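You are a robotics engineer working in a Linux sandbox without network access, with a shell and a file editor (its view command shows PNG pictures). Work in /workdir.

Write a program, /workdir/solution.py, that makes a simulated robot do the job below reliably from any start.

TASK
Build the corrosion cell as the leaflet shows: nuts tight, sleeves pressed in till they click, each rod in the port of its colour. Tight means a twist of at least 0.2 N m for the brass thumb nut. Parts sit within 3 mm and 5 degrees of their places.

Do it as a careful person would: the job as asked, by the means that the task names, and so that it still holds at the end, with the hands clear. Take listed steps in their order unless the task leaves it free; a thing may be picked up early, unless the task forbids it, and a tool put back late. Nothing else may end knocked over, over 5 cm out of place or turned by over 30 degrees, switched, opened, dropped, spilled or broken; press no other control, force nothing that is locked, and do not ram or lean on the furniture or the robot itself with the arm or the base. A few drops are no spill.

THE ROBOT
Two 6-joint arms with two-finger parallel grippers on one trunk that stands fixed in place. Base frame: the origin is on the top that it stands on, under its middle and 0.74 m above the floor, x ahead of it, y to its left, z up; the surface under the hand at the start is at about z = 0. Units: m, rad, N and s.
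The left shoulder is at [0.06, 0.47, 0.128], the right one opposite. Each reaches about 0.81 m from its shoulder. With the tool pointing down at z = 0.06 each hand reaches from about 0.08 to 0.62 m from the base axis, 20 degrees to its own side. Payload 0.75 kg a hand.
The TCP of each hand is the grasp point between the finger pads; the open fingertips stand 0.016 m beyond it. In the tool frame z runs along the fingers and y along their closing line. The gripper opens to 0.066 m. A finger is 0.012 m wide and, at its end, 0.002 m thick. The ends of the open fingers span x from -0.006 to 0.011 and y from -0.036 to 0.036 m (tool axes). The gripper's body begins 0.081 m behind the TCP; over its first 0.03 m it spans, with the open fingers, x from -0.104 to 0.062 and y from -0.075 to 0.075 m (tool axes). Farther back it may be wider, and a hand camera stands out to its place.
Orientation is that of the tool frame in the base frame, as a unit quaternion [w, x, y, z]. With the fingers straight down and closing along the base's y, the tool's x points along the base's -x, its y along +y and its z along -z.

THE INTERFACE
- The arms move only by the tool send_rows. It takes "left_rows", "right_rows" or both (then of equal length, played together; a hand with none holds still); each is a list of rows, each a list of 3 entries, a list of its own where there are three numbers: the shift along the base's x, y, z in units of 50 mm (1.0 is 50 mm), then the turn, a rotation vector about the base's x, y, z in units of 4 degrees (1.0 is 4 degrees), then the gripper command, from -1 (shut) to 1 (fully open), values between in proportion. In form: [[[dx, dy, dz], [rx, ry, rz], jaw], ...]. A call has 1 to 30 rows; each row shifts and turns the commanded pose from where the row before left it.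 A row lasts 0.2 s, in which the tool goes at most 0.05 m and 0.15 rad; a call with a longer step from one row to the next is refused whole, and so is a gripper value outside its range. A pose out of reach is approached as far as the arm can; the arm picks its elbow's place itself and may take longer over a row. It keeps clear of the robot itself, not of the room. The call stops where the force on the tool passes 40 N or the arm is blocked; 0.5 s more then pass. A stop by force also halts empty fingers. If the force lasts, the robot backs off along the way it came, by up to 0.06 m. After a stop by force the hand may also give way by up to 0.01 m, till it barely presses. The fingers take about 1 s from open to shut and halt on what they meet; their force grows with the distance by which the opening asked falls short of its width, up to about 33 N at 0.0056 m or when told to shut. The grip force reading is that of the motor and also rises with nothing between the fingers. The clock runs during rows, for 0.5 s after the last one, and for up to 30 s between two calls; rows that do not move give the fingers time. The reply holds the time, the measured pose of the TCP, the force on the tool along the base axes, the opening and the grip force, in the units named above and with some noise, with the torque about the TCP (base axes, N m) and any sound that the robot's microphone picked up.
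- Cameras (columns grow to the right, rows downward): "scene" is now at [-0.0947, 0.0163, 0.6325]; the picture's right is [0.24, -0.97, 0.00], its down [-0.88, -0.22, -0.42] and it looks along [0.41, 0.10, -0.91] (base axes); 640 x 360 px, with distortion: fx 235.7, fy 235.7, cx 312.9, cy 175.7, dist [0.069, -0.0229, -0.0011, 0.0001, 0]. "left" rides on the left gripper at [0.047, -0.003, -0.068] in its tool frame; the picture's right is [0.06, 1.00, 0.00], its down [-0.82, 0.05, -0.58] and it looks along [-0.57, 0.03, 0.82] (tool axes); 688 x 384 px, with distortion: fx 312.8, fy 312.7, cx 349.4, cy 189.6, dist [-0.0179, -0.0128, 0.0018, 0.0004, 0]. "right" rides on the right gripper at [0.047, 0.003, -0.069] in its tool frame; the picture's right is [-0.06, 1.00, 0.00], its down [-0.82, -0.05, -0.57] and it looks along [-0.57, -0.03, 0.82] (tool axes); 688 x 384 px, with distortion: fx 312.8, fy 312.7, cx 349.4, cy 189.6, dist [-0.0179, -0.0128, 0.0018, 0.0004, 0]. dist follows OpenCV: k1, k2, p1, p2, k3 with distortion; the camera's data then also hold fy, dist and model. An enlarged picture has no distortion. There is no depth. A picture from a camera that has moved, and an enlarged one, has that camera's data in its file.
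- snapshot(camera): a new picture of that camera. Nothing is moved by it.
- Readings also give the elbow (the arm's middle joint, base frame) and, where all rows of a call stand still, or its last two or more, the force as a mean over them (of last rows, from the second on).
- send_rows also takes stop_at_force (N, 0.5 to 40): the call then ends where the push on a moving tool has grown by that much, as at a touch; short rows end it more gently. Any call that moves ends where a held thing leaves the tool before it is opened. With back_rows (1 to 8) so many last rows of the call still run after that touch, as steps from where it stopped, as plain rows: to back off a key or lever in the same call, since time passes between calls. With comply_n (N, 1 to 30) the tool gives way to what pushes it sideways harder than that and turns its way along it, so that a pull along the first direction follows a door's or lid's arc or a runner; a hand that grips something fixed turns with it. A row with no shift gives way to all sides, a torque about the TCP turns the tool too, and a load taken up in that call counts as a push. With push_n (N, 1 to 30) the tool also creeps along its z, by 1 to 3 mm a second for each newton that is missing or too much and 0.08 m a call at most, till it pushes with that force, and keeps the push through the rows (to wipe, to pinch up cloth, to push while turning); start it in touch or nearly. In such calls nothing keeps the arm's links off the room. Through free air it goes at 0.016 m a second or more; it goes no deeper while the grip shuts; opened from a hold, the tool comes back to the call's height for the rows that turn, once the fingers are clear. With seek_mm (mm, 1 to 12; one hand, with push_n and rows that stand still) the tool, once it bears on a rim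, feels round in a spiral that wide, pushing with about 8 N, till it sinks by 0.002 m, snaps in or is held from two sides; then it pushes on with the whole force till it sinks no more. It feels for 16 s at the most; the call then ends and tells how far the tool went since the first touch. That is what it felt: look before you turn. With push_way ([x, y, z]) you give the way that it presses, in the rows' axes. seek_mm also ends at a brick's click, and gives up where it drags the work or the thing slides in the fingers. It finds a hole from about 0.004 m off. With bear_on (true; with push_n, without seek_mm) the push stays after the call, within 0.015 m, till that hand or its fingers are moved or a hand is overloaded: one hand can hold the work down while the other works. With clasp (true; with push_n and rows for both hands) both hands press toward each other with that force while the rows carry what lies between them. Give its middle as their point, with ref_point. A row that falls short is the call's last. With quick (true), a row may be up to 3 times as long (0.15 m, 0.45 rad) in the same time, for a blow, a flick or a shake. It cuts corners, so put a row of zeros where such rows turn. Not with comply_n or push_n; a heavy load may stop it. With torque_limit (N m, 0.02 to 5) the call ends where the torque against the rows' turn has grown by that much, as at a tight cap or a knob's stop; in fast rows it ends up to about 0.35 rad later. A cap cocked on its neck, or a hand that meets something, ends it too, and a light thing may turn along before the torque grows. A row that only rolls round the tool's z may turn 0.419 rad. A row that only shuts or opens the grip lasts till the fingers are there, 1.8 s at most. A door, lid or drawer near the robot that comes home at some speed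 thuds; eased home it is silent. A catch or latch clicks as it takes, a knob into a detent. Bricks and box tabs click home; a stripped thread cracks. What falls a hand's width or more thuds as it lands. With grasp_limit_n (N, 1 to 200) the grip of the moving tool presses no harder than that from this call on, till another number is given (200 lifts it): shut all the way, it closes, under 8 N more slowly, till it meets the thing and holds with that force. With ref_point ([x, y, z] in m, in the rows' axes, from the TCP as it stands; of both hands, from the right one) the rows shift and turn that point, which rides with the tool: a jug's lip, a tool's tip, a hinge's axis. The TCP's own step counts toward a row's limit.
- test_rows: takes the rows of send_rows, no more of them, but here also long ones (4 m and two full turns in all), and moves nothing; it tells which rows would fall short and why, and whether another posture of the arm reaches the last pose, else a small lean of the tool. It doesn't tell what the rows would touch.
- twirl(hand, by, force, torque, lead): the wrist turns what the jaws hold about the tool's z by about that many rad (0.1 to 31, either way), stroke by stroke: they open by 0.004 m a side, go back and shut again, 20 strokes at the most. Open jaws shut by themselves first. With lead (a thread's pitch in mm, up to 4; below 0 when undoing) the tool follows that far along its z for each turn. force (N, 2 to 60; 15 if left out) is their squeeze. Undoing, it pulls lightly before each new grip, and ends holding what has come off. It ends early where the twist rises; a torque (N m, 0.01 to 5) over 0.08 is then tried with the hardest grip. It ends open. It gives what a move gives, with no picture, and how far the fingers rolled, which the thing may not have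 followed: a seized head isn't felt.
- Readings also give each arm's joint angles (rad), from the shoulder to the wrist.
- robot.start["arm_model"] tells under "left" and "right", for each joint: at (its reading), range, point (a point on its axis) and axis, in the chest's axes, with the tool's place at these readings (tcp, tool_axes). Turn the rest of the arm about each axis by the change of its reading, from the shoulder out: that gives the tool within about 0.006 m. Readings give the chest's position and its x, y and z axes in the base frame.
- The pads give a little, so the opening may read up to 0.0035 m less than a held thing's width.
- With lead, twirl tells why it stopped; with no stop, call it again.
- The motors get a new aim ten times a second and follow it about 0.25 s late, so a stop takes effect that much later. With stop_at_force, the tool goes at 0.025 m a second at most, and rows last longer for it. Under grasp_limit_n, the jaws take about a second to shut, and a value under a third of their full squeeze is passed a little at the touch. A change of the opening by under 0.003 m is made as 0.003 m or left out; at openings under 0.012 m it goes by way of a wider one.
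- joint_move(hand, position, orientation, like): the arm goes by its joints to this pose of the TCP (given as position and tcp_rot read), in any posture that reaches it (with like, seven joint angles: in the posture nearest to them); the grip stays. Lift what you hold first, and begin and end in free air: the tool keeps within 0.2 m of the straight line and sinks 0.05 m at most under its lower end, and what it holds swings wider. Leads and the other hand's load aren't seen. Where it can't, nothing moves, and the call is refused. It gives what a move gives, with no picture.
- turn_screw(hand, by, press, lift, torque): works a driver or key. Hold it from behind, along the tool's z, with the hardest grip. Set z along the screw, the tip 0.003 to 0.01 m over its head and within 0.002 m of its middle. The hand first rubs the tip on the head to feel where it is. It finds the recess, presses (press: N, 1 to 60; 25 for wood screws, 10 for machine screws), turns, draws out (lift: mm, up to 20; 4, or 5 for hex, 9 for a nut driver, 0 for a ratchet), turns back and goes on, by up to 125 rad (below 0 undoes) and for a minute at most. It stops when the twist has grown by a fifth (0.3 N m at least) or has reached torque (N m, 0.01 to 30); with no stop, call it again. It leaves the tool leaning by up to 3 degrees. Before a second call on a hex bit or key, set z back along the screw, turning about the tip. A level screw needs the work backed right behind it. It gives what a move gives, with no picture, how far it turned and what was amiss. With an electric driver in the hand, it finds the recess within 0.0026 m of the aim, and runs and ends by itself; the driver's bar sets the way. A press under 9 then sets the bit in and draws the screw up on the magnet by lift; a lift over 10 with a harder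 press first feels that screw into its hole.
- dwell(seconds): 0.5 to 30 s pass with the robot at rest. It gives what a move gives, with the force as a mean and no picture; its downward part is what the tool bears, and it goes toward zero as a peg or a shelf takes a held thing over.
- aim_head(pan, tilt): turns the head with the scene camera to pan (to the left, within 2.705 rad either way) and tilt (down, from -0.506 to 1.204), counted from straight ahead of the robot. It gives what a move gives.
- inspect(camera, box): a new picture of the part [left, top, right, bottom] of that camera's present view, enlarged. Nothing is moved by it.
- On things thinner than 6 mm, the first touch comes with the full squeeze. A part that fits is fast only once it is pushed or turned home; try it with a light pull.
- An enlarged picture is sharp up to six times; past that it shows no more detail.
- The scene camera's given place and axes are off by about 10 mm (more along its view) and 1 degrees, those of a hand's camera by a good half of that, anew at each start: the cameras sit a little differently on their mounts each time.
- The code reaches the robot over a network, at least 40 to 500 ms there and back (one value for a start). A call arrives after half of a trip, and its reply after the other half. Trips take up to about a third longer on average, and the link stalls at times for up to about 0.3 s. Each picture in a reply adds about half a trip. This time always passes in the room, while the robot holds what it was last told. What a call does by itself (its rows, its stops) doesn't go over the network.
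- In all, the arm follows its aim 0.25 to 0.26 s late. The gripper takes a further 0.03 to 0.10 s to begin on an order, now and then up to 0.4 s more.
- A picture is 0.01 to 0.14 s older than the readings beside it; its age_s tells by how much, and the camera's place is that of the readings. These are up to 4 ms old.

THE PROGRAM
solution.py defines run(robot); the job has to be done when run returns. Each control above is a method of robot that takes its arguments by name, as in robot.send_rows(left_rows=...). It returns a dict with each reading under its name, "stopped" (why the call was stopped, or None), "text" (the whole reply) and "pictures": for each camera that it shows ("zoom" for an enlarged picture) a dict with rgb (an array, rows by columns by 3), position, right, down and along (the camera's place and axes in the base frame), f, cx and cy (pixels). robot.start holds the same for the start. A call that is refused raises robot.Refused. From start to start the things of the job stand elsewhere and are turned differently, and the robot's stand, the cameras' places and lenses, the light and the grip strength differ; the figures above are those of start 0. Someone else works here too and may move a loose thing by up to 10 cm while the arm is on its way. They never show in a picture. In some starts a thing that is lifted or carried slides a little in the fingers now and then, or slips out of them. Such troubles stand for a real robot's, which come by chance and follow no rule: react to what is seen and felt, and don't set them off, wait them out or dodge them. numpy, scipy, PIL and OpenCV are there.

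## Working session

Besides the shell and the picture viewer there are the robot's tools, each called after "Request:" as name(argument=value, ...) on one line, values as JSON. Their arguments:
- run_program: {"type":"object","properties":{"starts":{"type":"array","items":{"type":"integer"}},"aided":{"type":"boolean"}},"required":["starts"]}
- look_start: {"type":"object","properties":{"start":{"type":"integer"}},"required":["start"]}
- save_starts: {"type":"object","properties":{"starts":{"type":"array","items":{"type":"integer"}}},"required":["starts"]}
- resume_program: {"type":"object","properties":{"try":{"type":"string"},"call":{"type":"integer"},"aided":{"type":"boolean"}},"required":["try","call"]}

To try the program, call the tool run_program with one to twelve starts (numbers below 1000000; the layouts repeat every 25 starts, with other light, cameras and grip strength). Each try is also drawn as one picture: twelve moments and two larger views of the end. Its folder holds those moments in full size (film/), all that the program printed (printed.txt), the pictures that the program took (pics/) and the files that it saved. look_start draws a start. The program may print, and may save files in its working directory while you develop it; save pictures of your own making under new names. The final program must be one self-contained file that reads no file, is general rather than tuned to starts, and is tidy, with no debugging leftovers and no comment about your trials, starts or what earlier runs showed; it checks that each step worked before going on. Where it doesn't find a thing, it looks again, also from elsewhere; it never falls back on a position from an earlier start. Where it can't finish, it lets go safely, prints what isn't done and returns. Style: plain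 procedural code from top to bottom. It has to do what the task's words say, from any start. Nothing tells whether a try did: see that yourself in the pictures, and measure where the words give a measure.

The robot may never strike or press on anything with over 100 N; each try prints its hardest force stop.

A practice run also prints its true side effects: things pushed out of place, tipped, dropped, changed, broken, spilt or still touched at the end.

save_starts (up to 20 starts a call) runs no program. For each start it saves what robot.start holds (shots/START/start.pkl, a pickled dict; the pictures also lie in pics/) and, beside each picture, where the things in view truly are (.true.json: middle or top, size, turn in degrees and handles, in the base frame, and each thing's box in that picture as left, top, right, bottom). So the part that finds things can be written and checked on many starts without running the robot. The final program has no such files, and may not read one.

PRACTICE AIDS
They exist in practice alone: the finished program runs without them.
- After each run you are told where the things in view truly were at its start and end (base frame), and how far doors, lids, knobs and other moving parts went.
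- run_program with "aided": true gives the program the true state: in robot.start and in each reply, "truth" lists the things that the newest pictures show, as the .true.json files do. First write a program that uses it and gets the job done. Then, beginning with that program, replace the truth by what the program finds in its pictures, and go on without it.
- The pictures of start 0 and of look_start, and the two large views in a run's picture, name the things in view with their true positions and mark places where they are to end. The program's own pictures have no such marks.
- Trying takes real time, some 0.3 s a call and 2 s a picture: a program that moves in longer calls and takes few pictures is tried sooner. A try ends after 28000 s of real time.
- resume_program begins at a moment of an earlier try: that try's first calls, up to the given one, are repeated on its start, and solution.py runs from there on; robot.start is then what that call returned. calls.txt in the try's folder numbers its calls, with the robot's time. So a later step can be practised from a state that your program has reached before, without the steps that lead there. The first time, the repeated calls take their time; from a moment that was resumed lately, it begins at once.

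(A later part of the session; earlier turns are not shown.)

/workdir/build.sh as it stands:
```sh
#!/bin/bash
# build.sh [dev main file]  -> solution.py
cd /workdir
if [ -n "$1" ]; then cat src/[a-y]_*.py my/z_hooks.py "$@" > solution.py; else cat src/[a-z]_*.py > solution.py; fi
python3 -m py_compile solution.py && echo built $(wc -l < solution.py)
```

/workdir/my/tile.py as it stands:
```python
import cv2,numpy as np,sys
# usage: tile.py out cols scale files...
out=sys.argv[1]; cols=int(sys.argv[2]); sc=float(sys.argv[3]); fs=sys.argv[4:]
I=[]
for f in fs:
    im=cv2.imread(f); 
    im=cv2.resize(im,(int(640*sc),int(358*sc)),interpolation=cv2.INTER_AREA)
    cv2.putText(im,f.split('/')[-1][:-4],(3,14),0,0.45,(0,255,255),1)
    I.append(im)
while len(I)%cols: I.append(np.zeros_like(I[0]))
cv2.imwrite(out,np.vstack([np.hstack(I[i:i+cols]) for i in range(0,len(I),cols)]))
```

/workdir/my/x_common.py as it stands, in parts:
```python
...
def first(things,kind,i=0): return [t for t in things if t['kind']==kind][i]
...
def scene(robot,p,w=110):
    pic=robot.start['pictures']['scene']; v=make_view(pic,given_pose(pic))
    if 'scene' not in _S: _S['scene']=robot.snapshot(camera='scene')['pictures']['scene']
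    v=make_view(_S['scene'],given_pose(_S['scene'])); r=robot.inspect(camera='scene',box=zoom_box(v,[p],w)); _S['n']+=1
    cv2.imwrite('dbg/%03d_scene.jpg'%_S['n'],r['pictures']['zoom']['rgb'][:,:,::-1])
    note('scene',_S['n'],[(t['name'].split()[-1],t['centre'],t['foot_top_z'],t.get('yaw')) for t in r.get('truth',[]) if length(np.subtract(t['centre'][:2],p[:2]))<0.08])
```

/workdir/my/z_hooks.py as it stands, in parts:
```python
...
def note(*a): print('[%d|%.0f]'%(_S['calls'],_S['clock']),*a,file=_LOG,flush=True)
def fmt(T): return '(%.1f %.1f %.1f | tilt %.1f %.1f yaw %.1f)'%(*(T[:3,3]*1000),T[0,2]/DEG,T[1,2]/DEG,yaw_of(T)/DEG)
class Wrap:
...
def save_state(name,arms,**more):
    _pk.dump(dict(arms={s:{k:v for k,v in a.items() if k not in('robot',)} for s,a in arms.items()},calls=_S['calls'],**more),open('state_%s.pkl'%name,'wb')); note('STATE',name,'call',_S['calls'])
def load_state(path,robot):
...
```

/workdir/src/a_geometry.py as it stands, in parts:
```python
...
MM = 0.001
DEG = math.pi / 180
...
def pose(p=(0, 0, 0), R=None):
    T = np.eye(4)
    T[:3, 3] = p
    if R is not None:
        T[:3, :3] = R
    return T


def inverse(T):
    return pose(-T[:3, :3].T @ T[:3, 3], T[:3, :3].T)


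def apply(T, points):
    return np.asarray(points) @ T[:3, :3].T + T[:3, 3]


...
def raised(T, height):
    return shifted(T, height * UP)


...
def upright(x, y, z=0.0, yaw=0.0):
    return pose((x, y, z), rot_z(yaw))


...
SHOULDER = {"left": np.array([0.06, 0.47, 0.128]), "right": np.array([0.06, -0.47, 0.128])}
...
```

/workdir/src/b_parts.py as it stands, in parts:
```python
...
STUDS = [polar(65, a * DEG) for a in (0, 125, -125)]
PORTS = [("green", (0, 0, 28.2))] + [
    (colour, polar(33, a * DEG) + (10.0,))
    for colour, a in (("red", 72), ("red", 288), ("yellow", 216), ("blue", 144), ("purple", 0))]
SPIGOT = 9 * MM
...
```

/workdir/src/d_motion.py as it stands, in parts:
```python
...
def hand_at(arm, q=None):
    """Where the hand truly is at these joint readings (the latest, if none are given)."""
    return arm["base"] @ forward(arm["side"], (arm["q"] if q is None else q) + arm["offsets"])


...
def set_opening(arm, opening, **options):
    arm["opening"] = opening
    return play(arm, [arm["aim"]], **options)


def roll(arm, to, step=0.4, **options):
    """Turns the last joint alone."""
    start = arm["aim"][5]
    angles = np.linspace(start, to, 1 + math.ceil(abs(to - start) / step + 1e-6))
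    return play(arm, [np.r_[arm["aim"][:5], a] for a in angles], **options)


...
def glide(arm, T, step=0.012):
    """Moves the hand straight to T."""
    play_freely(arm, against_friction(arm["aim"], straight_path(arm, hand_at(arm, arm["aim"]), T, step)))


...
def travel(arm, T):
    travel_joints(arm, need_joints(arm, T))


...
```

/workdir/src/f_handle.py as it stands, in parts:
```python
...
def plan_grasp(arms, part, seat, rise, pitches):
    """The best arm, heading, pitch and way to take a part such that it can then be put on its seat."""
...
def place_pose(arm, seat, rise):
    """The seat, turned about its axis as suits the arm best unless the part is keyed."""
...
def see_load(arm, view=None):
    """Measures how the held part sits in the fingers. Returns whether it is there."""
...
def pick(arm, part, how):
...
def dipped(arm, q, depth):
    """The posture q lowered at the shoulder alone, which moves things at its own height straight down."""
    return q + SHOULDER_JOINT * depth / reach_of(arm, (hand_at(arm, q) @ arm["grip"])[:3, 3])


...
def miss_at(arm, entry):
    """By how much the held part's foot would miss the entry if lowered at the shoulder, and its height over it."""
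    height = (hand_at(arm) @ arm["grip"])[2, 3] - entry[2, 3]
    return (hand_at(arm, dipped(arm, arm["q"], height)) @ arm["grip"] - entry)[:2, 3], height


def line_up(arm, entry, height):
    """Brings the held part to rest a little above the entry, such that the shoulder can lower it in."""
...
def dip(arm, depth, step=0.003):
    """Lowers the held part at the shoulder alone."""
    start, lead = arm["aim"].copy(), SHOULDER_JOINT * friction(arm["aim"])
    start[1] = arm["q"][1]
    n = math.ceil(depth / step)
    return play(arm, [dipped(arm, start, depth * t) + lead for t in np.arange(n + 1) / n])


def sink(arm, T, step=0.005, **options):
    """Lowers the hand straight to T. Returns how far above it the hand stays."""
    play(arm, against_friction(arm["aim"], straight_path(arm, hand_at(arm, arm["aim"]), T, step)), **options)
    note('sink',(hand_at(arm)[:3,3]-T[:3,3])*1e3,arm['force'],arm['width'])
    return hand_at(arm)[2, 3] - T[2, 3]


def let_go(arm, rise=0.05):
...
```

```bash
cd /workdir && grep -v "grasp_limit" runs/022_start13/log.txt | cut -c1-260 
```

```text
[177|360] at open (0.1 0.5 8.1 | tilt -0.1 -0.3 yaw 129.0) lag [-0.28 -2.39  1.83  1.15 -4.16 -1.01] [2.39 4.28 1.64] [-0.21, 0.19, 0.03] 0.0363
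[178|363] at back (0.3 -0.8 8.6 | tilt -0.9 0.7 yaw -50.6) lag [-0.28 -2.39  0.3  -4.98  0.44  8.41] [-0.7 -0.9 -0.9] [-0.19, 0.14, -0.02] 0.0363
[179|365] at shut (0.5 0.2 8.6 | tilt -1.0 0.5 yaw -50.1) lag [-0.28 -2.39  0.3  -3.45 -4.16 -0.8 ] [3.09 4.64 2.48] [-0.25, 0.24, 0.03] 0.0264
[180|369]    > send_rows {'torque_limit': 0.2} F [2.7, 4.4, 0.6] w 0.0264 | 
[180|369] at turned (-1.6 0.5 7.6 | tilt -0.7 -0.2 yaw 39.8) lag [ 2.79 -2.39  3.37  1.15 -4.16 -5.34] [2.7 4.4 0.6] [-0.16, 0.34, 0.0] 0.0264
[181|370] at open (-2.7 1.5 7.6 | tilt -0.7 -0.2 yaw 39.7) lag [ 5.86 -4.49  3.37  1.15 -5.69  0.8 ] [4.3 7.  2.3] [-0.19, 0.19, 0.03] 0.0366
[182|374] at back (-1.4 0.4 8.4 | tilt -0.8 0.5 yaw -50.4) lag [ 2.79 -6.02  3.37 -1.92 -4.16  6.87] [ 0.1  2.2 -0.4] [-0.03, 0.11, -0.04] 0.0366
[183|375] at shut (-0.2 -0.3 7.9 | tilt -1.0 0.6 yaw -50.4) lag [ 1.25 -6.02  4.9  -4.98 -5.69  5.34] [0.34 1.01 0.27] [-0.09, -0.05, 0.0] 0.0267
[184|379]    > send_rows {'torque_limit': 0.2} F [0.8, 1.5, -0.4] w 0.0267 | 
[184|379] at turned (-2.7 0.1 6.3 | tilt -0.7 0.1 yaw 40.0) lag [ 5.86 -4.49  7.97 -1.92 -5.69 -5.34] [ 0.8  1.5 -0.4] [-0.12, 0.28, 0.05] 0.0267
[185|380] at open (-2.9 1.1 7.2 | tilt -0.7 -0.2 yaw 39.7) lag [ 5.86 -6.59  4.9   1.15 -5.69 -0.74] [0.3 1.8 0.4] [-0.23, 0.04, 0.02] 0.0366
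[186|384] at back (-1.5 0.2 6.3 | tilt -0.8 0.6 yaw -50.4) lag [ 2.79 -6.59  7.97 -1.92 -8.76  6.87] [2.5 5.1 1.5] [-0.19, 0.15, -0.03] 0.0366
[187|385] at shut (-1.7 -0.8 7.0 | tilt -0.8 0.8 yaw -50.3) lag [ 2.79 -8.12  7.97 -3.45 -4.16  5.34] [1.04 2.05 0.79] [-0.24, 0.21, -0.01] 0.0267
[188|389]    > send_rows {'torque_limit': 0.2} F [0.0, -1.5, 0.6] w 0.0267 | 
[188|389] at turned (-1.3 -0.5 6.9 | tilt -0.5 0.1 yaw 39.9) lag [ 1.25 -5.05  3.37  1.15 -1.09 -8.41] [ 0.  -1.5  0.6] [-0.27, 0.2, 0.03] 0.0267
[189|391] at open (-0.8 0.4 6.9 | tilt -0.7 -0.2 yaw 39.1) lag [ 1.25 -7.15  3.37  1.15 -5.69  5.4 ] [0.8 1.4 1. ] [-0.2, 0.18, -0.01] 0.0366
[190|394] at back (0.1 0.1 8.3 | tilt -0.9 0.7 yaw -50.8) lag [ 1.25 -7.15 -1.24 -4.98 -1.09 13.01] [2.7 5.  2. ] [-0.22, 0.19, -0.03] 0.0366
[191|396] at shut (0.5 -0.5 8.3 | tilt -0.9 0.7 yaw -50.2) lag [-0.28 -7.15 -1.24 -4.98  0.44  0.74] [0.42 0.3  0.45] [0.12, -0.09, 0.02] 0.0264
[192|399]    > send_rows {'torque_limit': 0.2} F [2.4, 3.0, 5.3] w 0.0261 | 
[192|399] at turned (-1.3 -0.4 7.8 | tilt -0.7 0.1 yaw 39.9) lag [ 2.79 -7.15  0.3  -1.92  1.98 -6.87] [2.4 3.  5.3] [-0.29, 0.23, 0.03] 0.0261
[193|401] at open (-1.3 1.1 7.4 | tilt -0.7 -0.2 yaw 39.5) lag [ 2.79 -9.25  1.83  1.15 -5.69  0.8 ] [-0.9 -0.9  0.1] [0.05, -0.04, 0.03] 0.036
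[194|404] at back (0.6 1.1 9.2 | tilt -1.1 0.4 yaw -50.6) lag [ 1.25 -9.25 -4.3  -4.98 -2.62  8.41] [1.5 3.2 2.1] [-0.22, 0.13, 0.0] 0.036
[195|406] at shut (0.7 -0.3 7.8 | tilt -1.0 0.7 yaw -50.2) lag [-0.28 -9.25  0.3  -4.98 -2.62  0.74] [1.22 1.71 1.91] [-0.02, -0.01, 0.03] 0.0264
[196|409]    > send_rows {'torque_limit': 0.2} F [-0.6, -0.3, -0.5] w 0.0264 | 
[196|409] at turned (-1.8 0.1 6.9 | tilt -0.6 -0.0 yaw 39.9) lag [ 2.79 -9.25  3.37  1.15 -2.62 -6.87] [-0.6 -0.3 -0.5] [-0.23, 0.22, 0.02] 0.0264
[197|411] at open (-0.9 -0.4 6.2 | tilt -0.8 0.2 yaw 39.4) lag [ 2.79 -9.82  3.37 -3.45 -2.62  2.33] [-2.  -0.1  0.4] [-0.07, 0.12, 0.02] 0.0363
[198|415] at back (-0.4 -0.7 5.7 | tilt -0.8 0.9 yaw -50.7) lag [ 1.25 -9.82  4.9  -4.98 -4.16 11.48] [-1.7 -2.7 -0.9] [0.13, 0.0, -0.04] 0.0363
[199|416] at shut (-0.2 -0.3 6.2 | tilt -0.9 0.8 yaw -50.4) lag [ 1.25 -9.82  3.37 -4.98 -4.16  5.34] [-2.96 -4.66 -0.85] [0.19, -0.18, -0.03] 0.0264
[200|420]    > send_rows {'torque_limit': 0.2} F [2.0, 3.0, 2.0] w 0.0264 | 
[200|420] at turned (-1.5 -0.7 4.8 | tilt -0.7 0.2 yaw 39.7) lag [ 2.79 -9.82  7.97 -1.92 -5.69 -2.27] [2. 3. 2.] [-0.24, 0.31, 0.03] 0.0264
[201|422] at open (-1.7 -1.0 4.8 | tilt -0.6 0.3 yaw 39.5) lag [  2.79 -11.92   7.97  -1.92  -4.16   0.8 ] [-3.7 -6.6 -2.3] [0.22, -0.13, -0.03] 0.0363
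[202|425] at back (-0.6 -0.4 4.8 | tilt -0.8 0.8 yaw -50.5) lag [  1.25 -11.92   7.97  -3.45  -8.76   6.87] [1.1 1.1 0.1] [0.13, 0.02, -0.02] 0.0363
[203|427] at shut (-0.3 -0.5 4.8 | tilt -0.9 0.8 yaw -50.3) lag [  1.25 -11.92   7.97  -4.98  -8.76   3.81] [1.44 2.53 0.71] [-0.16, 0.04, 0.01] 0.0264
[204|431]    > send_rows {'torque_limit': 0.2} F [-2.1, -4.2, -0.4] w 0.0264 | 
[204|431] at turned (-1.8 0.1 4.7 | tilt -0.5 0.2 yaw 40.2) lag [  2.79  -8.85   3.37   1.15  -2.62 -11.48] [-2.1 -4.2 -0.4] [-0.01, 0.16, 0.0] 0.0264
[205|432] at open (-1.0 -0.4 4.7 | tilt -0.7 0.3 yaw 39.7) lag [  2.79 -10.95   3.37  -3.45  -2.62  -2.27] [-1.7 -1.1  0.9] [-0.12, 0.14, -0.03] 0.0363
[206|436] at back (-0.4 0.1 4.7 | tilt -0.7 0.8 yaw -50.8) lag [  1.25 -10.95   3.37  -3.45  -5.69  13.01] [ 0.8  0.2 -0.6] [0.09, 0.03, -0.01] 0.0363
[207|438] at shut (0.3 -0.3 4.7 | tilt -0.7 0.8 yaw -50.3) lag [ -0.28 -10.95   3.37  -3.45  -5.69   2.27] [1.01 1.39 1.34] [-0.16, 0.06, 0.04] 0.0264
[208|441]    > send_rows {'torque_limit': 0.2} F [0.4, 0.9, 2.2] w 0.0264 | 
[208|441] at turned (-1.7 0.4 4.7 | tilt -0.5 0.1 yaw 40.2) lag [  2.79 -10.95   3.37   1.15  -4.16 -11.48] [0.4 0.9 2.2] [-0.22, 0.33, 0.02] 0.0264
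[209|443] at open (-0.8 -0.2 3.3 | tilt -0.6 0.4 yaw 39.7) lag [ 2.79 -9.99  3.37 -3.45 -4.16 -2.27] [-0.8 -1.5  0.5] [-0.18, 0.2, 0.0] 0.0363
[210|446] at back (-0.6 -0.2 3.3 | tilt -0.8 1.2 yaw -50.3) lag [ 2.79 -9.99  3.37 -6.52 -4.16  5.34] [1.5 2.6 1.1] [-0.08, 0.06, -0.02] 0.0363
[211|448] at shut (0.0 -0.6 3.3 | tilt -0.8 1.2 yaw -50.4) lag [ 1.25 -9.99  3.37 -6.52 -4.16  5.34] [-0.68 -0.8   0.52] [-0.03, -0.07, 0.02] 0.0264
[212|453]    > send_rows {'torque_limit': 0.2} F [-4.9, -9.2, -0.6] w 0.0267 | 
[212|453] at turned (-1.1 -3.1 1.5 | tilt -0.3 0.9 yaw 40.7) lag [ -0.28  -9.99   9.5   -1.92   0.44 -23.75] [-4.9 -9.2 -0.6] [-0.13, 0.02, 0.18] 0.0267
[213|455] at open (-0.7 -2.2 1.5 | tilt -0.4 0.7 yaw 39.3) lag [ -0.28 -12.09   9.5   -1.92  -4.16   0.8 ] [-2.6 -5.1 -0.3] [-0.2, 0.17, 0.04] 0.0366
[214|458] at back (0.1 -1.2 2.8 | tilt -0.6 1.2 yaw -50.6) lag [ -0.28 -12.09   4.9   -4.98  -4.16   6.87] [-2.5 -3.1 -0.3] [-0.04, -0.06, 0.02] 0.0366
[215|460] at shut (0.0 -0.7 2.5 | tilt -0.6 1.1 yaw -50.5) lag [ -0.28 -10.55   3.37  -3.45  -4.16   5.34] [-3.64 -6.68 -0.72] [0.31, -0.1, -0.01] 0.0264
[216|464]    > send_rows {'torque_limit': 0.2} F [1.4, 1.2, 0.0] w 0.0 | stopped in row 7 (right hand): the held thing left the tool; the commanded pose is now the measured one
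[216|464] at turned (9.3 -9.4 3.3 | tilt 0.2 1.9 yaw -171.8) lag [0. 0. 0. 0. 0. 0.] [1.4 1.2 0. ] [0.14, -0.11, 0.01] 0.0
[216|464] STATE nutdown call 216
[218|464] scene 1 [('stand', [0.33, 0.004, 0.06], [0.0, 0.12], -92.0), ('jar', [0.33, 0.003, 0.05], [0.009, 0.091], -12.0), ('lid', [0.33, 0.003, 0.11], [0.092, 0.128], -92.0), ('nut', [0.291, -0.048, 0.111], [0.104, 0.119], -38.0), ('sleeve', [0.31, -0.116, 0
```

```bash
cd /workdir && ls runs/022_start13/film runs/022_start13/dbg && python3 my/tile.py my/a.png 2 1 runs/021_start13/dbg/007_scene.jpg runs/022_start13/dbg/001_scene.jpg
```

```text
runs/022_start13/dbg:
001_scene.jpg

runs/022_start13/film:
00_310s.png
01_326s.png
02_344s.png
03_344s.png
04_363s.png
05_384s.png
06_404s.png
07_427s.png
08_453s.png
09_453s.png
10_464s.png
11_466s.png
```

View /workdir/my/a.png

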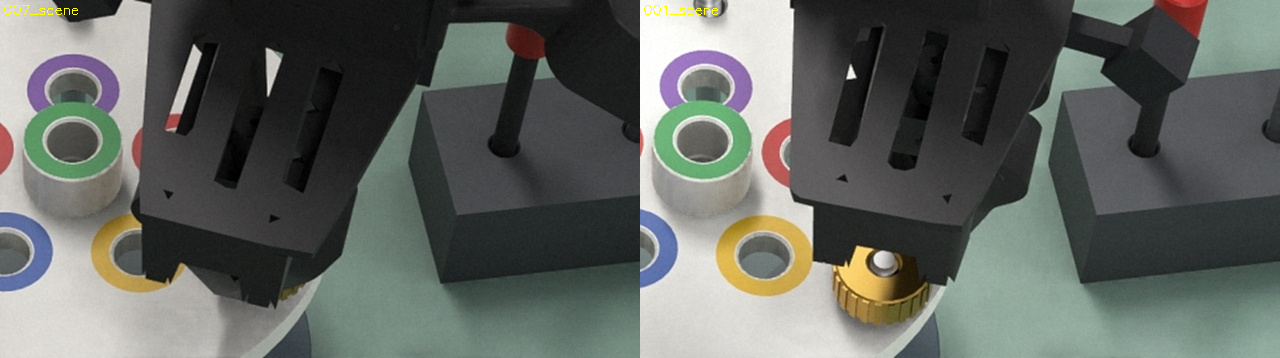

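```bash
cd /workdir && cat > my/x13.py <<'EOF'
exec(open('/workdir/my/x_common.py').read())
def tr(robot):
    t=robot.snapshot(camera='scene')['truth']
    return [(x['name'].split()[-1],x['centre'][:2],x['foot_top_z'],x.get('yaw')) for x in t if x['name'].split()[-1] in('stand','lid') or ('nut' in x['name'] and x['centre'][2]>0.1)]
def run(robot):
    robot=Wrap(robot); d=load_state('/workdir/runs/021_start13/state_nuton.pkl',robot); arms=d['arms']; L,R=arms['left'],arms['right']; things=L['things']
    S=d['S']; S0=upright(*S[:3,3]); R['grip']=inverse(hand_at(R))@raised(S,0.0075)
    def st(w=''): note('at',w,fmt(inverse(S0)@hand_at(R)@R['grip']),'lag %.1f'%((R['q']-R['aim'])[5]*1e3),R['force'],R['reply']['right_ft_torque'][2],R['width'])
    loose=0.036
    for k in range(8):
        if k==0: glide(R,hand_at(R))
        else: R['aim']=dipped(R,R['aim'],0.0012)
        set_opening(R,loose); roll(R,-2.36); set_opening(R,0,grasp_limit_n=14)
        why=roll(R,2.36,torque_limit=0.2); st('turned')
    set_opening(R,loose); roll(R,-2.36); save_state('nutdown',arms,S=S); note(tr(robot))
    set_opening(R,0,grasp_limit_n=200); note(R['reply']['right_grip_force'])
    for k in range(22):
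        roll(R,R['aim'][5]+0.25,0.1); st('%.2f'%R['q'][5]); note('      ',tr(robot))
        if R['reply']['right_ft_torque'][2]>0.36 or R['width']<0.025: break
    save_state('nuttight',arms,S=S)
EOF
./build.sh my/x13.py
```

```text
built 1140
```

Request:
resume_program(try="runs/021_start13", call=175, aided=true)

```text
start 13: the program ran to its end; ended at 499 s after 79 calls; force stops 0; side effects: tc nut2 is still touched; picture: runs/023_start13/film.png
truly, at the start (base frame, m): cell stand middle [0.33, 0.0, 0.06], turned -90.0 degrees; glass jar middle [0.15, 0.142, 0.041], turned -61.0 degrees; orange rim gasket middle [0.391, 0.158, 0.006], turned -80.0 degrees; white cell lid middle [0.369, 0.351, 0.014], turned -45.0 degrees; green specimen rod middle [0.413, -0.28, 0.077], turned -82.0 degrees; purple gas tube middle [0.426, -0.371, 0.068], turned -82.0 degrees; red graphite rod middle [0.393, -0.143, 0.068], turned -82.0 degrees; red graphite rod middle [0.419, -0.325, 0.068], turned -82.0 degrees; blue reference electrode middle [0.406, -0.234, 0.068], turned -82.0 degrees; yellow temperature probe middle [0.4, -0.189, 0.068], turned -82.0 degrees; brass thumb nut middle [0.453, 0.028, 0.008], turned -74.0 degrees; brass thumb nut middle [0.568, -0.234, 0.008], turned -37.0 degrees; brass thumb nut middle [0.305, -0.174, 0.008], turned 173.0 degrees; black port sleeve middle [0.155, -0.004, 0.012], turned 126.0 degrees; black port sleeve middle [0.276, -0.385, 0.012], turned 156.0 degrees; black port sleeve middle [0.276, -0.29, 0.012], turned 116.0 degrees
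truly, at the end (base frame, m): cell stand middle [0.33, -0.002, 0.06], turned -91.0 degrees; glass jar middle [0.331, -0.002, 0.05], turned -11.0 degrees; white cell lid middle [0.33, -0.003, 0.113], turned -91.0 degrees; green specimen rod middle [0.413, -0.28, 0.077], turned -82.0 degrees; purple gas tube middle [0.426, -0.371, 0.068], turned -82.0 degrees; red graphite rod middle [0.393, -0.143, 0.068], turned -82.0 degrees; red graphite rod middle [0.419, -0.325, 0.068], turned -82.0 degrees; blue reference electrode middle [0.406, -0.234, 0.068], turned -82.0 degrees; brass thumb nut middle [0.568, -0.234, 0.008], turned -37.0 degrees; brass thumb nut middle [0.292, -0.055, 0.111], turned -147.0 degrees; black port sleeve middle [0.155, -0.004, 0.012], turned 126.0 degrees; black port sleeve middle [0.276, -0.385, 0.012], turned 156.0 degrees; black port sleeve middle [0.276, -0.29, 0.012], turned 116.0 degrees; black port sleeve middle [0.31, -0.116, 0.012], turned -157.0 degrees; black port sleeve middle [0.107, -0.32, 0.012], turned 12.0 degrees; black port sleeve middle [0.105, -0.054, 0.012], turned -115.0 degrees
```

```bash
cd /workdir && grep -v "grasp_limit\|torque_limit" runs/023_start13/log.txt | cut -c1-200 
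```

```text
[180|369] at turned (-2.9 1.2 7.6 | tilt -0.7 -0.2 yaw 40.1) lag -6.9 [2.1 3.3 1.3] 0.02 0.0264
[184|379] at turned (-2.0 -0.2 7.2 | tilt -0.6 -0.0 yaw 39.7) lag -3.8 [2.7 4.  5.9] 0.05 0.0267
[188|389] at turned (-1.4 -0.5 6.9 | tilt -0.7 0.1 yaw 40.2) lag -11.5 [-2.5 -5.9  0.6] 0.03 0.0267
[192|399] at turned (-2.9 1.2 7.4 | tilt -0.6 -0.1 yaw 40.1) lag -6.9 [-1.1 -0.5  0. ] 0.02 0.0264
[196|410] at turned (-1.8 0.1 6.2 | tilt -0.5 0.1 yaw 40.0) lag -8.4 [-0.5 -0.2 -0.4] 0.01 0.0264
[200|420] at turned (-1.5 -0.8 3.4 | tilt -0.4 0.3 yaw 39.8) lag -6.9 [1.4 4.  4.9] 0.03 0.0264
[204|430] at turned (-1.8 0.1 3.7 | tilt -0.4 0.4 yaw 39.9) lag -6.9 [-0.4 -1.2 -0.5] 0.04 0.0264
[208|441] at turned (-1.9 -0.0 2.8 | tilt -0.4 0.4 yaw 40.0) lag -8.4 [-1.3 -2.1 -0.5] 0.01 0.0264
[210|446] STATE nutdown call 210
[211|446] [('stand', [0.33, 0.0], [0.0, 0.12], -90.0), ('lid', [0.331, 0.0], [0.094, 0.122], -90.0), ('nut', [0.293, -0.053], [0.104, 0.119], 57.0)]
[212|448] 30.8
[213|449] at -2.12 (-0.6 -0.9 0.7 | tilt -0.5 1.3 yaw -64.0) lag -6.9 [-0.4 -2.4  0.3] 0.09 0.0261
[214|449]        [('stand', [0.33, 0.0], [0.0, 0.12], -90.0), ('lid', [0.331, 0.0], [0.094, 0.122], -90.0), ('nut', [0.293, -0.053], [0.104, 0.119], 43.0)]
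[215|452] at -1.87 (-0.9 -0.7 0.7 | tilt -0.3 1.3 yaw -78.2) lag -8.4 [-1.7 -3.9  0.8] 0.1 0.0261
[216|452]        [('stand', [0.33, 0.0], [0.0, 0.12], -90.0), ('lid', [0.331, 0.0], [0.093, 0.123], -90.0), ('nut', [0.293, -0.053], [0.104, 0.119], 29.0)]
[217|454] at -1.62 (-1.2 -1.2 0.7 | tilt -0.1 1.5 yaw -92.4) lag -11.4 [-4.  -6.4  0.7] 0.09 0.0261
[218|454]        [('stand', [0.33, 0.0], [0.0, 0.12], -90.0), ('lid', [0.331, 0.0], [0.093, 0.124], -90.0), ('nut', [0.293, -0.053], [0.104, 0.119], 14.0)]
[219|457] at -1.37 (-1.1 -1.1 0.4 | tilt 0.0 1.6 yaw -106.7) lag -11.4 [-5.3 -8.7  0.2] 0.11 0.0261
[220|457]        [('stand', [0.33, 0.0], [0.0, 0.12], -90.0), ('lid', [0.331, 0.0], [0.093, 0.125], -90.0), ('nut', [0.293, -0.053], [0.104, 0.119], 0.0)]
[221|459] at -1.12 (-1.3 -1.5 0.8 | tilt 0.3 1.8 yaw -121.1) lag -11.3 [-4.  -6.4 -0.5] 0.12 0.0261
[222|459]        [('stand', [0.33, 0.0], [0.0, 0.12], -90.0), ('lid', [0.331, -0.001], [0.092, 0.127], -90.0), ('nut', [0.293, -0.053], [0.104, 0.119], -14.0)]
[223|462] at -0.87 (-1.4 -1.3 0.8 | tilt 0.6 1.6 yaw -135.5) lag -11.3 [-2.9 -5.2  0.4] 0.1 0.0261
[224|462]        [('stand', [0.33, 0.0], [0.0, 0.12], -90.0), ('lid', [0.33, -0.001], [0.092, 0.128], -90.0), ('nut', [0.293, -0.053], [0.104, 0.119], -29.0)]
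[225|464] at -0.62 (-1.4 -1.3 0.8 | tilt 0.7 1.5 yaw -149.8) lag -12.8 [-1.2  0.9 -0.2] 0.14 0.0261
[226|464]        [('stand', [0.33, 0.0], [0.0, 0.12], -90.0), ('lid', [0.33, -0.001], [0.091, 0.129], -90.0), ('nut', [0.293, -0.053], [0.104, 0.119], -43.0)]
[227|466] at -0.37 (-2.1 -1.3 0.4 | tilt 0.8 1.5 yaw -163.9) lag -14.3 [1.6 2.3 1.8] 0.1 0.0261
[228|466]        [('stand', [0.33, 0.0], [0.0, 0.12], -90.0), ('lid', [0.33, -0.001], [0.091, 0.13], -90.0), ('nut', [0.293, -0.053], [0.104, 0.119], -57.0)]
[229|469] at -0.12 (-1.4 -1.6 1.1 | tilt 0.8 1.3 yaw -178.4) lag -12.7 [1.4 0.7 1.4] 0.07 0.0261
[230|469]        [('stand', [0.33, 0.0], [0.0, 0.12], -90.0), ('lid', [0.33, -0.001], [0.09, 0.131], -90.0), ('nut', [0.293, -0.053], [0.104, 0.119], -72.0)]
[231|471] at 0.12 (-1.6 -0.7 1.1 | tilt 0.7 1.1 yaw 167.8) lag -20.3 [0.  0.9 0.5] 0.15 0.0258
[232|471]        [('stand', [0.33, 0.0], [0.0, 0.12], -90.0), ('lid', [0.33, -0.001], [0.09, 0.132], -90.0), ('nut', [0.293, -0.053], [0.103, 0.118], -85.0)]
[233|474] at 0.37 (-1.8 -0.7 1.1 | tilt 0.9 0.8 yaw 153.4) lag -21.8 [2.  3.8 2.7] 0.2 0.0258
[234|474]        [('stand', [0.33, 0.0], [0.0, 0.12], -90.0), ('lid', [0.33, -0.001], [0.09, 0.133], -90.0), ('nut', [0.293, -0.053], [0.103, 0.118], -100.0)]
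[235|476] at 0.61 (-2.1 -0.6 0.6 | tilt 0.7 0.8 yaw 139.7) lag -31.0 [ 0.6 -1.7  0.5] 0.24 0.0261
[236|476]        [('stand', [0.33, 0.0], [0.0, 0.12], -90.0), ('lid', [0.33, -0.001], [0.09, 0.133], -90.0), ('nut', [0.293, -0.053], [0.103, 0.118], -113.0)]
[237|479] at 0.85 (-1.5 -1.0 0.6 | tilt 0.5 0.8 yaw 125.8) lag -37.1 [-0.7 -0.6 -0.3] 0.3 0.0261
[238|479]        [('stand', [0.33, 0.0], [0.0, 0.12], -90.0), ('lid', [0.33, -0.001], [0.089, 0.134], -90.0), ('nut', [0.293, -0.053], [0.103, 0.118], -127.0)]
[239|481] at 1.10 (-1.9 -0.5 0.6 | tilt 0.5 0.6 yaw 111.3) lag -35.5 [1.8 0.3 1.6] 0.31 0.0261
[240|481]        [('stand', [0.33, 0.0], [0.0, 0.12], -90.0), ('lid', [0.33, -0.001], [0.089, 0.135], -90.0), ('nut', [0.293, -0.053], [0.103, 0.118], -140.0)]
[241|483] at 1.36 (-0.4 -0.7 0.6 | tilt 0.3 0.4 yaw 96.8) lag -34.0 [3.2 5.9 5.5] 0.23 0.0261
[242|483]        [('stand', [0.33, 0.0], [0.0, 0.12], -90.0), ('lid', [0.33, -0.001], [0.088, 0.136], -90.0), ('nut', [0.293, -0.053], [0.103, 0.118], -146.0)]
[243|486] at 1.61 (0.0 -1.4 0.6 | tilt 0.1 0.5 yaw 82.5) lag -33.9 [0.7 1.2 1.3] 0.27 0.0264
[244|486]        [('stand', [0.33, 0.0], [0.0, 0.12], -90.0), ('lid', [0.33, -0.001], [0.088, 0.137], -90.0), ('nut', [0.293, -0.053], [0.103, 0.118], -146.0)]
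[245|488] at 1.86 (0.6 -3.2 -0.3 | tilt 0.1 0.8 yaw 67.9) lag -32.3 [-0.4 -2.5 -0.1] 0.21 0.0261
[246|488]        [('stand', [0.33, 0.0], [0.0, 0.12], -90.0), ('lid', [0.33, -0.001], [0.088, 0.137], -90.0), ('nut', [0.293, -0.053], [0.103, 0.118], -146.0)]
[247|491] at 2.11 (-0.7 -2.5 -0.3 | tilt 0.0 0.8 yaw 53.7) lag -32.3 [-1.3 -2.1 -0.1] 0.27 0.0258
[248|491]        [('stand', [0.33, 0.0], [0.0, 0.12], -90.0), ('lid', [0.33, -0.001], [0.088, 0.137], -90.0), ('nut', [0.293, -0.053], [0.103, 0.118], -146.0)]
[249|493] at 2.35 (-2.1 0.2 0.4 | tilt -0.1 0.3 yaw 40.1) lag -41.5 [2.1 3.9 0.2] 0.35 0.0261
[250|493]        [('stand', [0.33, 0.0], [0.0, 0.12], -90.0), ('lid', [0.33, -0.001], [0.088, 0.137], -90.0), ('nut', [0.293, -0.053], [0.103, 0.118], -146.0)]
[251|496] at 2.61 (-1.9 3.1 0.4 | tilt -0.7 -0.1 yaw 25.6) lag -33.8 [1.8 3.2 0.4] 0.29 0.0255
[252|496]        [('stand', [0.33, 0.0], [0.0, 0.12], -90.0), ('lid', [0.33, -0.001], [0.088, 0.137], -90.0), ('nut', [0.293, -0.053], [0.103, 0.118], -146.0)]
[253|498] at 2.86 (-1.2 4.5 1.0 | tilt -0.9 -0.2 yaw 10.8) lag -26.1 [ 0.   0.7 -3.5] 0.22 0.0243
[254|498]        [('stand', [0.33, -0.002], [0.0, 0.12], -91.0), ('lid', [0.33, -0.003], [0.088, 0.137], -91.0), ('nut', [0.292, -0.055], [0.103, 0.118], -147.0)]
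[254|498] STATE nuttight call 254
```

```bash
cd /workdir
cat > my/t9.py <<'EOF'
exec(open('/workdir/my/dev.py').read())
import json
for s in range(20):
    tr=json.load(open(glob.glob('/workdir/shots/%d/pics/*scene*.true.json'%s)[0]))
    tr=tr if isinstance(tr,list) else tr['things']
    st=[t for t in tr if t['name'].endswith('stand')]
    if not st: print(s,'no stand'); continue
    st=st[0]; T=upright(*st['centre'][:2],0,(st['yaw']+90)*DEG)
    P=apply(T,[(x*MM,y*MM,0) for x,y in STUDS]); Q=apply(T,[(x*MM,y*MM,0) for _,(x,y,z) in PORTS])
    d=lambda P,a:np.linalg.norm((P-SHOULDER[a])[:,:2],axis=1)*1e3
    rods=np.array([t['centre'] for t in tr if t['name'].split()[-1] in('rod','tube','probe','electrode')])
    print(s,st['centre'][:2],st['yaw'],'studs R',d(P,'right').round(),'L',d(P,'left').round(),'ports R %.0f L %.0f'%(d(Q,'right').max(),d(Q,'left').max()),'rods R %.0f..%.0f'%(d(rods,'right').min(),d(rods,'right').max()),'minx %.0f'%(P[:,0].min()*1e3))
EOF
python3 my/t9.py
```

```text
0 [0.163, -0.066] -65.0 studs R [461. 439. 352.] L [534. 506. 607.] ports R 448 L 574 rods R 337..463 minx 107
1 [0.174, -0.001] -103.0 studs R [488. 537. 431.] L [517. 420. 519.] ports R 514 L 517 rods R 247..369 minx 126
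2 [0.326, -0.06] -88.0 studs R [529. 515. 424.] L [623. 529. 628.] ports R 520 L 626 rods R 348..461 minx 287
3 [0.201, 0.011] 84.0 studs R [494. 458. 561.] L [459. 544. 449.] ports R 531 L 509 rods R 299..415 minx 136
4 [0.242, -0.028] -92.0 studs R [504. 518. 415.] L [558. 467. 568.] ports R 511 L 563 rods R 374..521 minx 203
5 [0.157, 0.018] -106.0 studs R [496. 555. 450.] L [496. 398. 495.] ports R 528 L 495 rods R 351..483 minx 106
6 [0.307, -0.006] -97.0 studs R [552. 565. 463.] L [576. 471. 562.] ports R 559 L 568 rods R 337..463 minx 264
7 [0.33, 0.0] -90.0 studs R [577. 573. 477.] L [577. 477. 573.] ports R 574 L 574 rods R 397..490 minx 293
8 [0.279, 0.002] -5.0 studs R [582. 469. 507.] L [462. 526. 576.] ports R 551 L 550 rods R 336..454 minx 223
9 [0.186, 0.011] 96.0 studs R [478. 464. 560.] L [470. 535. 432.] ports R 525 L 506 rods R 313..429 minx 121
10 [0.165, -0.029] 168.0 studs R [388. 495. 492.] L [570. 501. 456.] ports R 481 L 540 rods R 297..455 minx 121
11 [0.252, -0.006] -93.0 studs R [527. 543. 440.] L [544. 449. 549.] ports R 535 L 546 rods R 348..454 minx 212
12 [0.33, -0.05] -90.0 studs R [537. 527. 434.] L [619. 522. 619.] ports R 531 L 618 rods R 356..441 minx 293
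13 [0.33, 0.0] -90.0 studs R [577. 573. 477.] L [577. 477. 573.] ports R 574 L 574 rods R 379..467 minx 293
14 [0.386, -0.057] -3.0 studs R [580. 465. 530.] L [567. 623. 681.] ports R 553 L 653 rods R 369..456 minx 331
15 [0.33, -0.05] -90.0 studs R [537. 527. 434.] L [619. 522. 619.] ports R 531 L 618 rods R 374..467 minx 293
16 [0.347, -0.042] -94.0 studs R [551. 546. 451.] L [625. 522. 614.] ports R 548 L 619 rods R 348..453 minx 306
17 [0.173, -0.002] 74.0 studs R [489. 428. 535.] L [457. 550. 461.] ports R 513 L 516 rods R 328..453 minx 111
18 [0.268, 0.009] -86.0 studs R [555. 555. 458.] L [532. 443. 545.] ports R 555 L 539 rods R 337..463 minx 227
19 [0.298, 0.0] -91.0 studs R [558. 561. 463.] L [560. 462. 559.] ports R 560 L 559 rods R 318..447 minx 260
```

```bash
cd /workdir && cat > my/x14.py <<'EOF'
exec(open('/workdir/my/x_common.py').read())
def tr(robot):
    t=robot.snapshot(camera='scene')['truth']
    return [(x['name'].split()[-1],x['centre'][:2],x['foot_top_z']) for x in t if x['name'].split()[-1] in('stand','lid') or x['centre'][2]>0.1]
def run(robot):
    robot=Wrap(robot); d=load_state('/workdir/runs/014_start13/state_lid.pkl',robot); arms=d['arms']; L,R=arms['left'],arms['right']; things=L['things']
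    stand=first(things,'stand'); lid=first(things,'lid'); sl=first(things,'sleeve',2); note(fmt(sl['pose']))
    S=lid['pose']@pose(np.array(PORTS[3][1])*MM-(0,0,SPIGOT)); rise=0.05
    c,arm,how=plan_grasp([R],sl,S,rise,[0]); note('plan',c,np.array(how)*57.3)
    pick(R,sl,how); S=place_pose(R,S,rise); travel(R,raised(S,rise)@inverse(R['grip'])); see_load(R)
    entry=raised(S,SPIGOT); S0=upright(*S[:3,3])
    def st(w=''): note('at',w,fmt(inverse(S0)@hand_at(R)@R['grip']),'lag',(R['q']-R['aim'])*1e3,R['force'],R['width'])
    line_up(R,entry,0.005); st()
    dip(R,miss_at(R,entry)[1]+0.007); st(); note(tr(robot))
    save_state('sleeveon',arms,S=S)
    T=S@inverse(R['grip'])
    for h in (0,4,8,12,16,20,25,30):
        sink(R,raised(T,-h*MM)); st(h); note(tr(robot))
        if 'click' in R['sounds']: break
    print(R['reply']['text'])
    let_go(R); scene(robot,S[:3,3]+(0,0,0.02),70); save_state('sleevein',arms,S=S)
EOF
./build.sh my/x14.py
```

```text
built 1141
```

Request:
resume_program(try="runs/014_start13", call=150, aided=true)

```text
start 13: the program ran to its end; ended at 377 s after 44 calls; force stops 0; side effects: none; picture: runs/024_start13/film.png
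truly, at the start (base frame, m): cell stand middle [0.33, 0.0, 0.06], turned -90.0 degrees; glass jar middle [0.15, 0.142, 0.041], turned -61.0 degrees; orange rim gasket middle [0.391, 0.158, 0.006], turned -80.0 degrees; white cell lid middle [0.369, 0.351, 0.014], turned -45.0 degrees; green specimen rod middle [0.413, -0.28, 0.077], turned -82.0 degrees; purple gas tube middle [0.426, -0.371, 0.068], turned -82.0 degrees; red graphite rod middle [0.393, -0.143, 0.068], turned -82.0 degrees; red graphite rod middle [0.419, -0.325, 0.068], turned -82.0 degrees; blue reference electrode middle [0.406, -0.234, 0.068], turned -82.0 degrees; yellow temperature probe middle [0.4, -0.189, 0.068], turned -82.0 degrees; brass thumb nut middle [0.453, 0.028, 0.008], turned -74.0 degrees; brass thumb nut middle [0.568, -0.234, 0.008], turned -37.0 degrees; brass thumb nut middle [0.305, -0.174, 0.008], turned 173.0 degrees; black port sleeve middle [0.155, -0.004, 0.012], turned 126.0 degrees; black port sleeve middle [0.276, -0.385, 0.012], turned 156.0 degrees; black port sleeve middle [0.276, -0.29, 0.012], turned 116.0 degrees
truly, at the end (base frame, m): cell stand middle [0.33, 0.0, 0.06], turned -90.0 degrees; glass jar middle [0.33, 0.0, 0.05], turned -10.0 degrees; white cell lid middle [0.331, 0.0, 0.108], turned -90.0 degrees; green specimen rod middle [0.413, -0.28, 0.077], turned -82.0 degrees; purple gas tube middle [0.426, -0.371, 0.068], turned -82.0 degrees; red graphite rod middle [0.393, -0.143, 0.068], turned -82.0 degrees; red graphite rod middle [0.419, -0.325, 0.068], turned -82.0 degrees; blue reference electrode middle [0.406, -0.234, 0.068], turned -82.0 degrees; yellow temperature probe middle [0.4, -0.189, 0.068], turned -82.0 degrees; brass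 thumb nut middle [0.568, -0.234, 0.008], turned -37.0 degrees; brass thumb nut middle [0.305, -0.174, 0.008], turned 173.0 degrees; black port sleeve middle [0.155, -0.004, 0.012], turned 126.0 degrees; black port sleeve middle [0.276, -0.385, 0.012], turned 156.0 degrees; black port sleeve middle [0.304, -0.019, 0.107], turned 129.0 degrees; black port sleeve middle [0.31, -0.116, 0.012], turned -157.0 degrees; black port sleeve middle [0.107, -0.32, 0.012], turned 12.0 degrees
clock: 368.8
left_position: [0.2956, 0.6154, 0.3572]
left_tcp_rot: [0.109, -0.263, 0.958, 0.033]
left_ft_force: [0.1, 0.6, -0.3]
left_ft_torque: [0.02, 0.0, -0.02]
left_gripper_width: 0.0375
left_grip_force: 0.2
left_joint angles: [-0.55, -0.337, 0.0, 1.491, -0.003, 1.759, -0.016]
left_elbow: [0.0241, 0.448, 0.431]
right_position: [0.3044, -0.0155, 0.1185]
right_tcp_rot: [0.005, -0.473, 0.88, 0.026]
right_ft_force: [-5.5, -8.4, 23.4]
right_ft_torque: [-0.58, 0.03, -0.03]
right_gripper_width: 0.0201
right_grip_force: 30.9
right_joint angles: [1.063, 0.562, 0.0, 1.115, 0.038, 1.428, 0.072]
right_elbow: [0.1619, -0.286, 0.3499]
right joints allow a turn about the tool's z of: [2.967, -3.142]
chest position: [0.0, 0.0001, 0.128]
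chest axes: [[1.0, 0.0, 0.0002], [0.0, 1.0, 0.0], [-0.0002, 0.0, 1.0]]
head pan, tilt: [0.002, 1.002]
```

```bash
cd /workdir && cut -c1-220 runs/024_start13/log.txt; tail -22 runs/024_start13/printed.txt | cut -c1-200
```

```text
[150|0] (276.0 -290.0 0.0 | tilt 0.0 0.0 yaw -154.0)
[150|0] plan 2.731073213798898 [45.   0.  57.3]
[152|315]    > joint_move {'hand': 'right'} F [-4.1, -3.5, 0.5] w 0.0351 | 
[154|317] measure sleeve 1 (277.0 -293.5 0.8 | tilt -0.1 -0.1 yaw -154.0) 0.94 was (276.0 -290.0 0.0 | tilt 0.0 0.0 yaw -154.0)
[156|322] at grasp (-0.1 1.4 -0.2 | tilt 0.0 -0.0 yaw -0.3)
[160|326] measure sleeve 2 (277.5 -293.8 0.9 | tilt -0.2 -0.2 yaw -154.0) 0.95 was (277.0 -293.5 0.8 | tilt 0.0 0.0 yaw -154.0)
[160|326] settled (-0.1 -0.2 0.2 | tilt 0.2 -0.1 yaw 0.2)
[161|329] closed 0.0201 31.1 (-0.1 0.8 -0.2 | tilt 0.0 0.1 yaw 0.1)
[163|331] load sleeve 3 0.89 [ 0.15  1.26 -0.32  0.12 -0.55  0.  ] (274.8 -293.0 41.3 | tilt -0.4 -0.3 yaw -154.2)
[165|338] load sleeve 4 0.68 [-0.58  0.01  0.54  0.01  3.27 -0.  ] (310.4 -23.2 142.5 | tilt 1.8 2.8 yaw -141.0)
[167|341] load sleeve 5 0.86 [ 0.63 -0.02 -0.53 -0.   -3.28 -0.  ] (309.6 -21.6 110.2 | tilt -1.9 -3.3 yaw -141.0)
[167|341] line_up [0.5  1.29] 5.7 [-0.39  4.91 -9.08  1.99  5.55 -1.24]
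[169|344] line_up [-0.99  0.03] 7.9 [ 1.71 -8.47  4.8   0.04 -2.79 -0.63]
[171|348] line_up [-0.44 -0.18] 6.4 [ 0.44 -5.76  5.19  0.34 -3.52 -2.99]
[171|348] at  (-0.3 0.0 15.4 | tilt -0.4 -0.7 yaw -140.8) lag [ 0.44 -5.76  5.19  0.34 -3.52 -2.99] [6.1 8.7 2.5] 0.0201
[172|351] at  (-1.2 -0.4 5.2 | tilt 0.2 0.4 yaw -140.7) lag [  2.11 -23.83   5.72  -0.94  -2.53  -3.16] [-2.8 -3.8  3.6] 0.0201
[173|351] [('stand', [0.33, 0.0], [0.0, 0.12]), ('lid', [0.331, 0.0], [0.094, 0.122]), ('sleeve', [0.304, -0.019], [0.101, 0.125]), ('leaflet', [0.596, 0.041], [0.0, 0.265])]
[173|351] STATE sleeveon call 173
[174|353] sink [-1.1  -0.76  0.86] [-0.7 -2.2 -2. ] 0.0201
[174|353] at 0 (-1.0 -0.8 0.9 | tilt -0.1 0.0 yaw -140.7) lag [ 2.11 -5.8   7.09 -2.47 -1.69 -3.06] [-0.7 -2.2 -2. ] 0.0201
[175|353] [('stand', [0.33, 0.0], [0.0, 0.12]), ('lid', [0.331, 0.0], [0.094, 0.122]), ('sleeve', [0.304, -0.019], [0.097, 0.12]), ('leaflet', [0.596, 0.041], [0.0, 0.265])]
[176|355] sink [-1.19 -0.93  4.47] [-6.  -9.7 -3.5] 0.0201
[176|355] at 4 (-1.1 -0.8 0.5 | tilt -0.3 -0.2 yaw -140.7) lag [  2.11 -11.72   5.2   -2.48   1.52  -3.01] [-6.  -9.7 -3.5] 0.0201
[177|355] [('stand', [0.33, 0.0], [0.0, 0.12]), ('lid', [0.331, 0.0], [0.094, 0.122]), ('sleeve', [0.304, -0.019], [0.096, 0.119]), ('leaflet', [0.596, 0.041], [0.0, 0.265])]
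[178|357] sink [-0.95 -0.5   8.99] [0.6 0.4 7.9] 0.0201
[178|357] at 8 (-0.7 -0.2 1.0 | tilt -0.5 -0.6 yaw -140.7) lag [  2.11 -17.83   0.56  -2.48   4.6   -2.97] [0.6 0.4 7.9] 0.0201
[179|357] [('stand', [0.33, 0.0], [0.0, 0.12]), ('lid', [0.331, 0.0], [0.094, 0.122]), ('sleeve', [0.304, -0.019], [0.096, 0.119]), ('leaflet', [0.596, 0.041], [0.0, 0.265])]
[180|359] sink [-0.8  -0.59 12.01] [-5.  -8.9  6. ] 0.0201
[180|359] at 12 (-0.5 -0.1 -0.0 | tilt -0.5 -1.0 yaw -140.5) lag [  0.58 -25.68   3.92   0.58   1.42  -7.53] [-5.  -8.9  6. ] 0.0201
[181|359] [('stand', [0.33, 0.0], [0.0, 0.12]), ('lid', [0.331, 0.0], [0.094, 0.122]), ('sleeve', [0.304, -0.019], [0.096, 0.119]), ('leaflet', [0.596, 0.041], [0.0, 0.265])]
[182|362] sink [-0.65 -0.32 16.02] [ 0.  -0.2 14.4] 0.0201
[182|362] at 16 (-0.4 0.2 -0.0 | tilt -0.6 -1.1 yaw -140.8) lag [  0.58 -27.58  -6.21   0.58  11.92  -2.88] [ 0.  -0.2 14.4] 0.0201
[183|362] [('stand', [0.33, 0.0], [0.0, 0.12]), ('lid', [0.331, 0.0], [0.094, 0.122]), ('sleeve', [0.304, -0.019], [0.096, 0.119]), ('leaflet', [0.596, 0.041], [0.0, 0.265])]
[184|364]    > send_rows {} F [-8.9, -16.2, 13.0] w 0.0201 | heard: snap
[184|364] sink [-0.71 -0.42 18.64] [ -8.9 -16.2  13. ] 0.0201
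[184|364] at 20 (-0.4 0.1 -1.4 | tilt -0.6 -1.1 yaw -140.8) lag [  0.58 -29.66 -11.45   0.57  19.23  -2.84] [ -8.9 -16.2  13. ] 0.0201
[185|364] [('stand', [0.33, 0.0], [0.0, 0.12]), ('lid', [0.331, 0.0], [0.094, 0.122]), ('sleeve', [0.304, -0.019], [0.095, 0.118]), ('leaflet', [0.596, 0.041], [0.0, 0.265])]
[186|366] sink [-0.46  0.39 22.23] [-4.2 -7.1 14.4] 0.0201
[186|366] at 25 (0.1 1.2 -2.8 | tilt -1.1 -1.6 yaw -140.7) lag [  2.11 -38.64  -7.98  -2.5   12.48  -2.78] [-4.2 -7.1 14.4] 0.0201
[187|366] [('stand', [0.33, 0.0], [0.0, 0.12]), ('lid', [0.331, 0.0], [0.094, 0.122]), ('sleeve', [0.304, -0.019], [0.095, 0.118]), ('leaflet', [0.596, 0.041], [0.0, 0.265])]
[188|369] sink [-0.46  0.39 27.23] [-5.5 -8.4 23.4] 0.0201
[188|369] at 30 (0.1 1.2 -2.8 | tilt -1.1 -1.6 yaw -140.7) lag [  2.11 -41.77 -19.41  -2.51  27.03  -2.73] [-5.5 -8.4 23.4] 0.0201
[189|369] [('stand', [0.33, 0.0], [0.0, 0.12]), ('lid', [0.331, 0.0], [0.094, 0.122]), ('sleeve', [0.304, -0.019], [0.095, 0.118]), ('leaflet', [0.596, 0.041], [0.0, 0.265])]
[194|375] scene 6 [('stand', [0.33, 0.0, 0.06], [0.0, 0.12], -90.0), ('jar', [0.33, 0.0, 0.05], [0.009, 0.091], -10.0), ('lid', [0.331, 0.0, 0.108], [0.094, 0.122], -90.0), ('sleeve', [0.304, -0.019, 0.107], [0.095, 0.11
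[194|375] STATE sleevein call 194
clock: 368.8
left_position: [0.2956, 0.6154, 0.3572]
left_tcp_rot: [0.109, -0.263, 0.958, 0.033]
left_ft_force: [0.1, 0.6, -0.3]
left_ft_torque: [0.02, 0.0, -0.02]
left_gripper_width: 0.0375
left_grip_force: 0.2
left_joint angles: [-0.55, -0.337, 0.0, 1.491, -0.003, 1.759, -0.016]
left_elbow: [0.0241, 0.448, 0.431]
right_position: [0.3044, -0.0155, 0.1185]
right_tcp_rot: [0.005, -0.473, 0.88, 0.026]
right_ft_force: [-5.5, -8.4, 23.4]
right_ft_torque: [-0.58, 0.03, -0.03]
right_gripper_width: 0.0201
right_grip_force: 30.9
right_joint angles: [1.063, 0.562, 0.0, 1.115, 0.038, 1.428, 0.072]
right_elbow: [0.1619, -0.286, 0.3499]
right joints allow a turn about the tool's z of: [2.967, -3.142]
chest position: [0.0, 0.0001, 0.128]
chest axes: [[1.0, 0.0, 0.0002], [0.0, 1.0, 0.0], [-0.0002, 0.0, 1.0]]
head pan, tilt: [0.002, 1.002]
```

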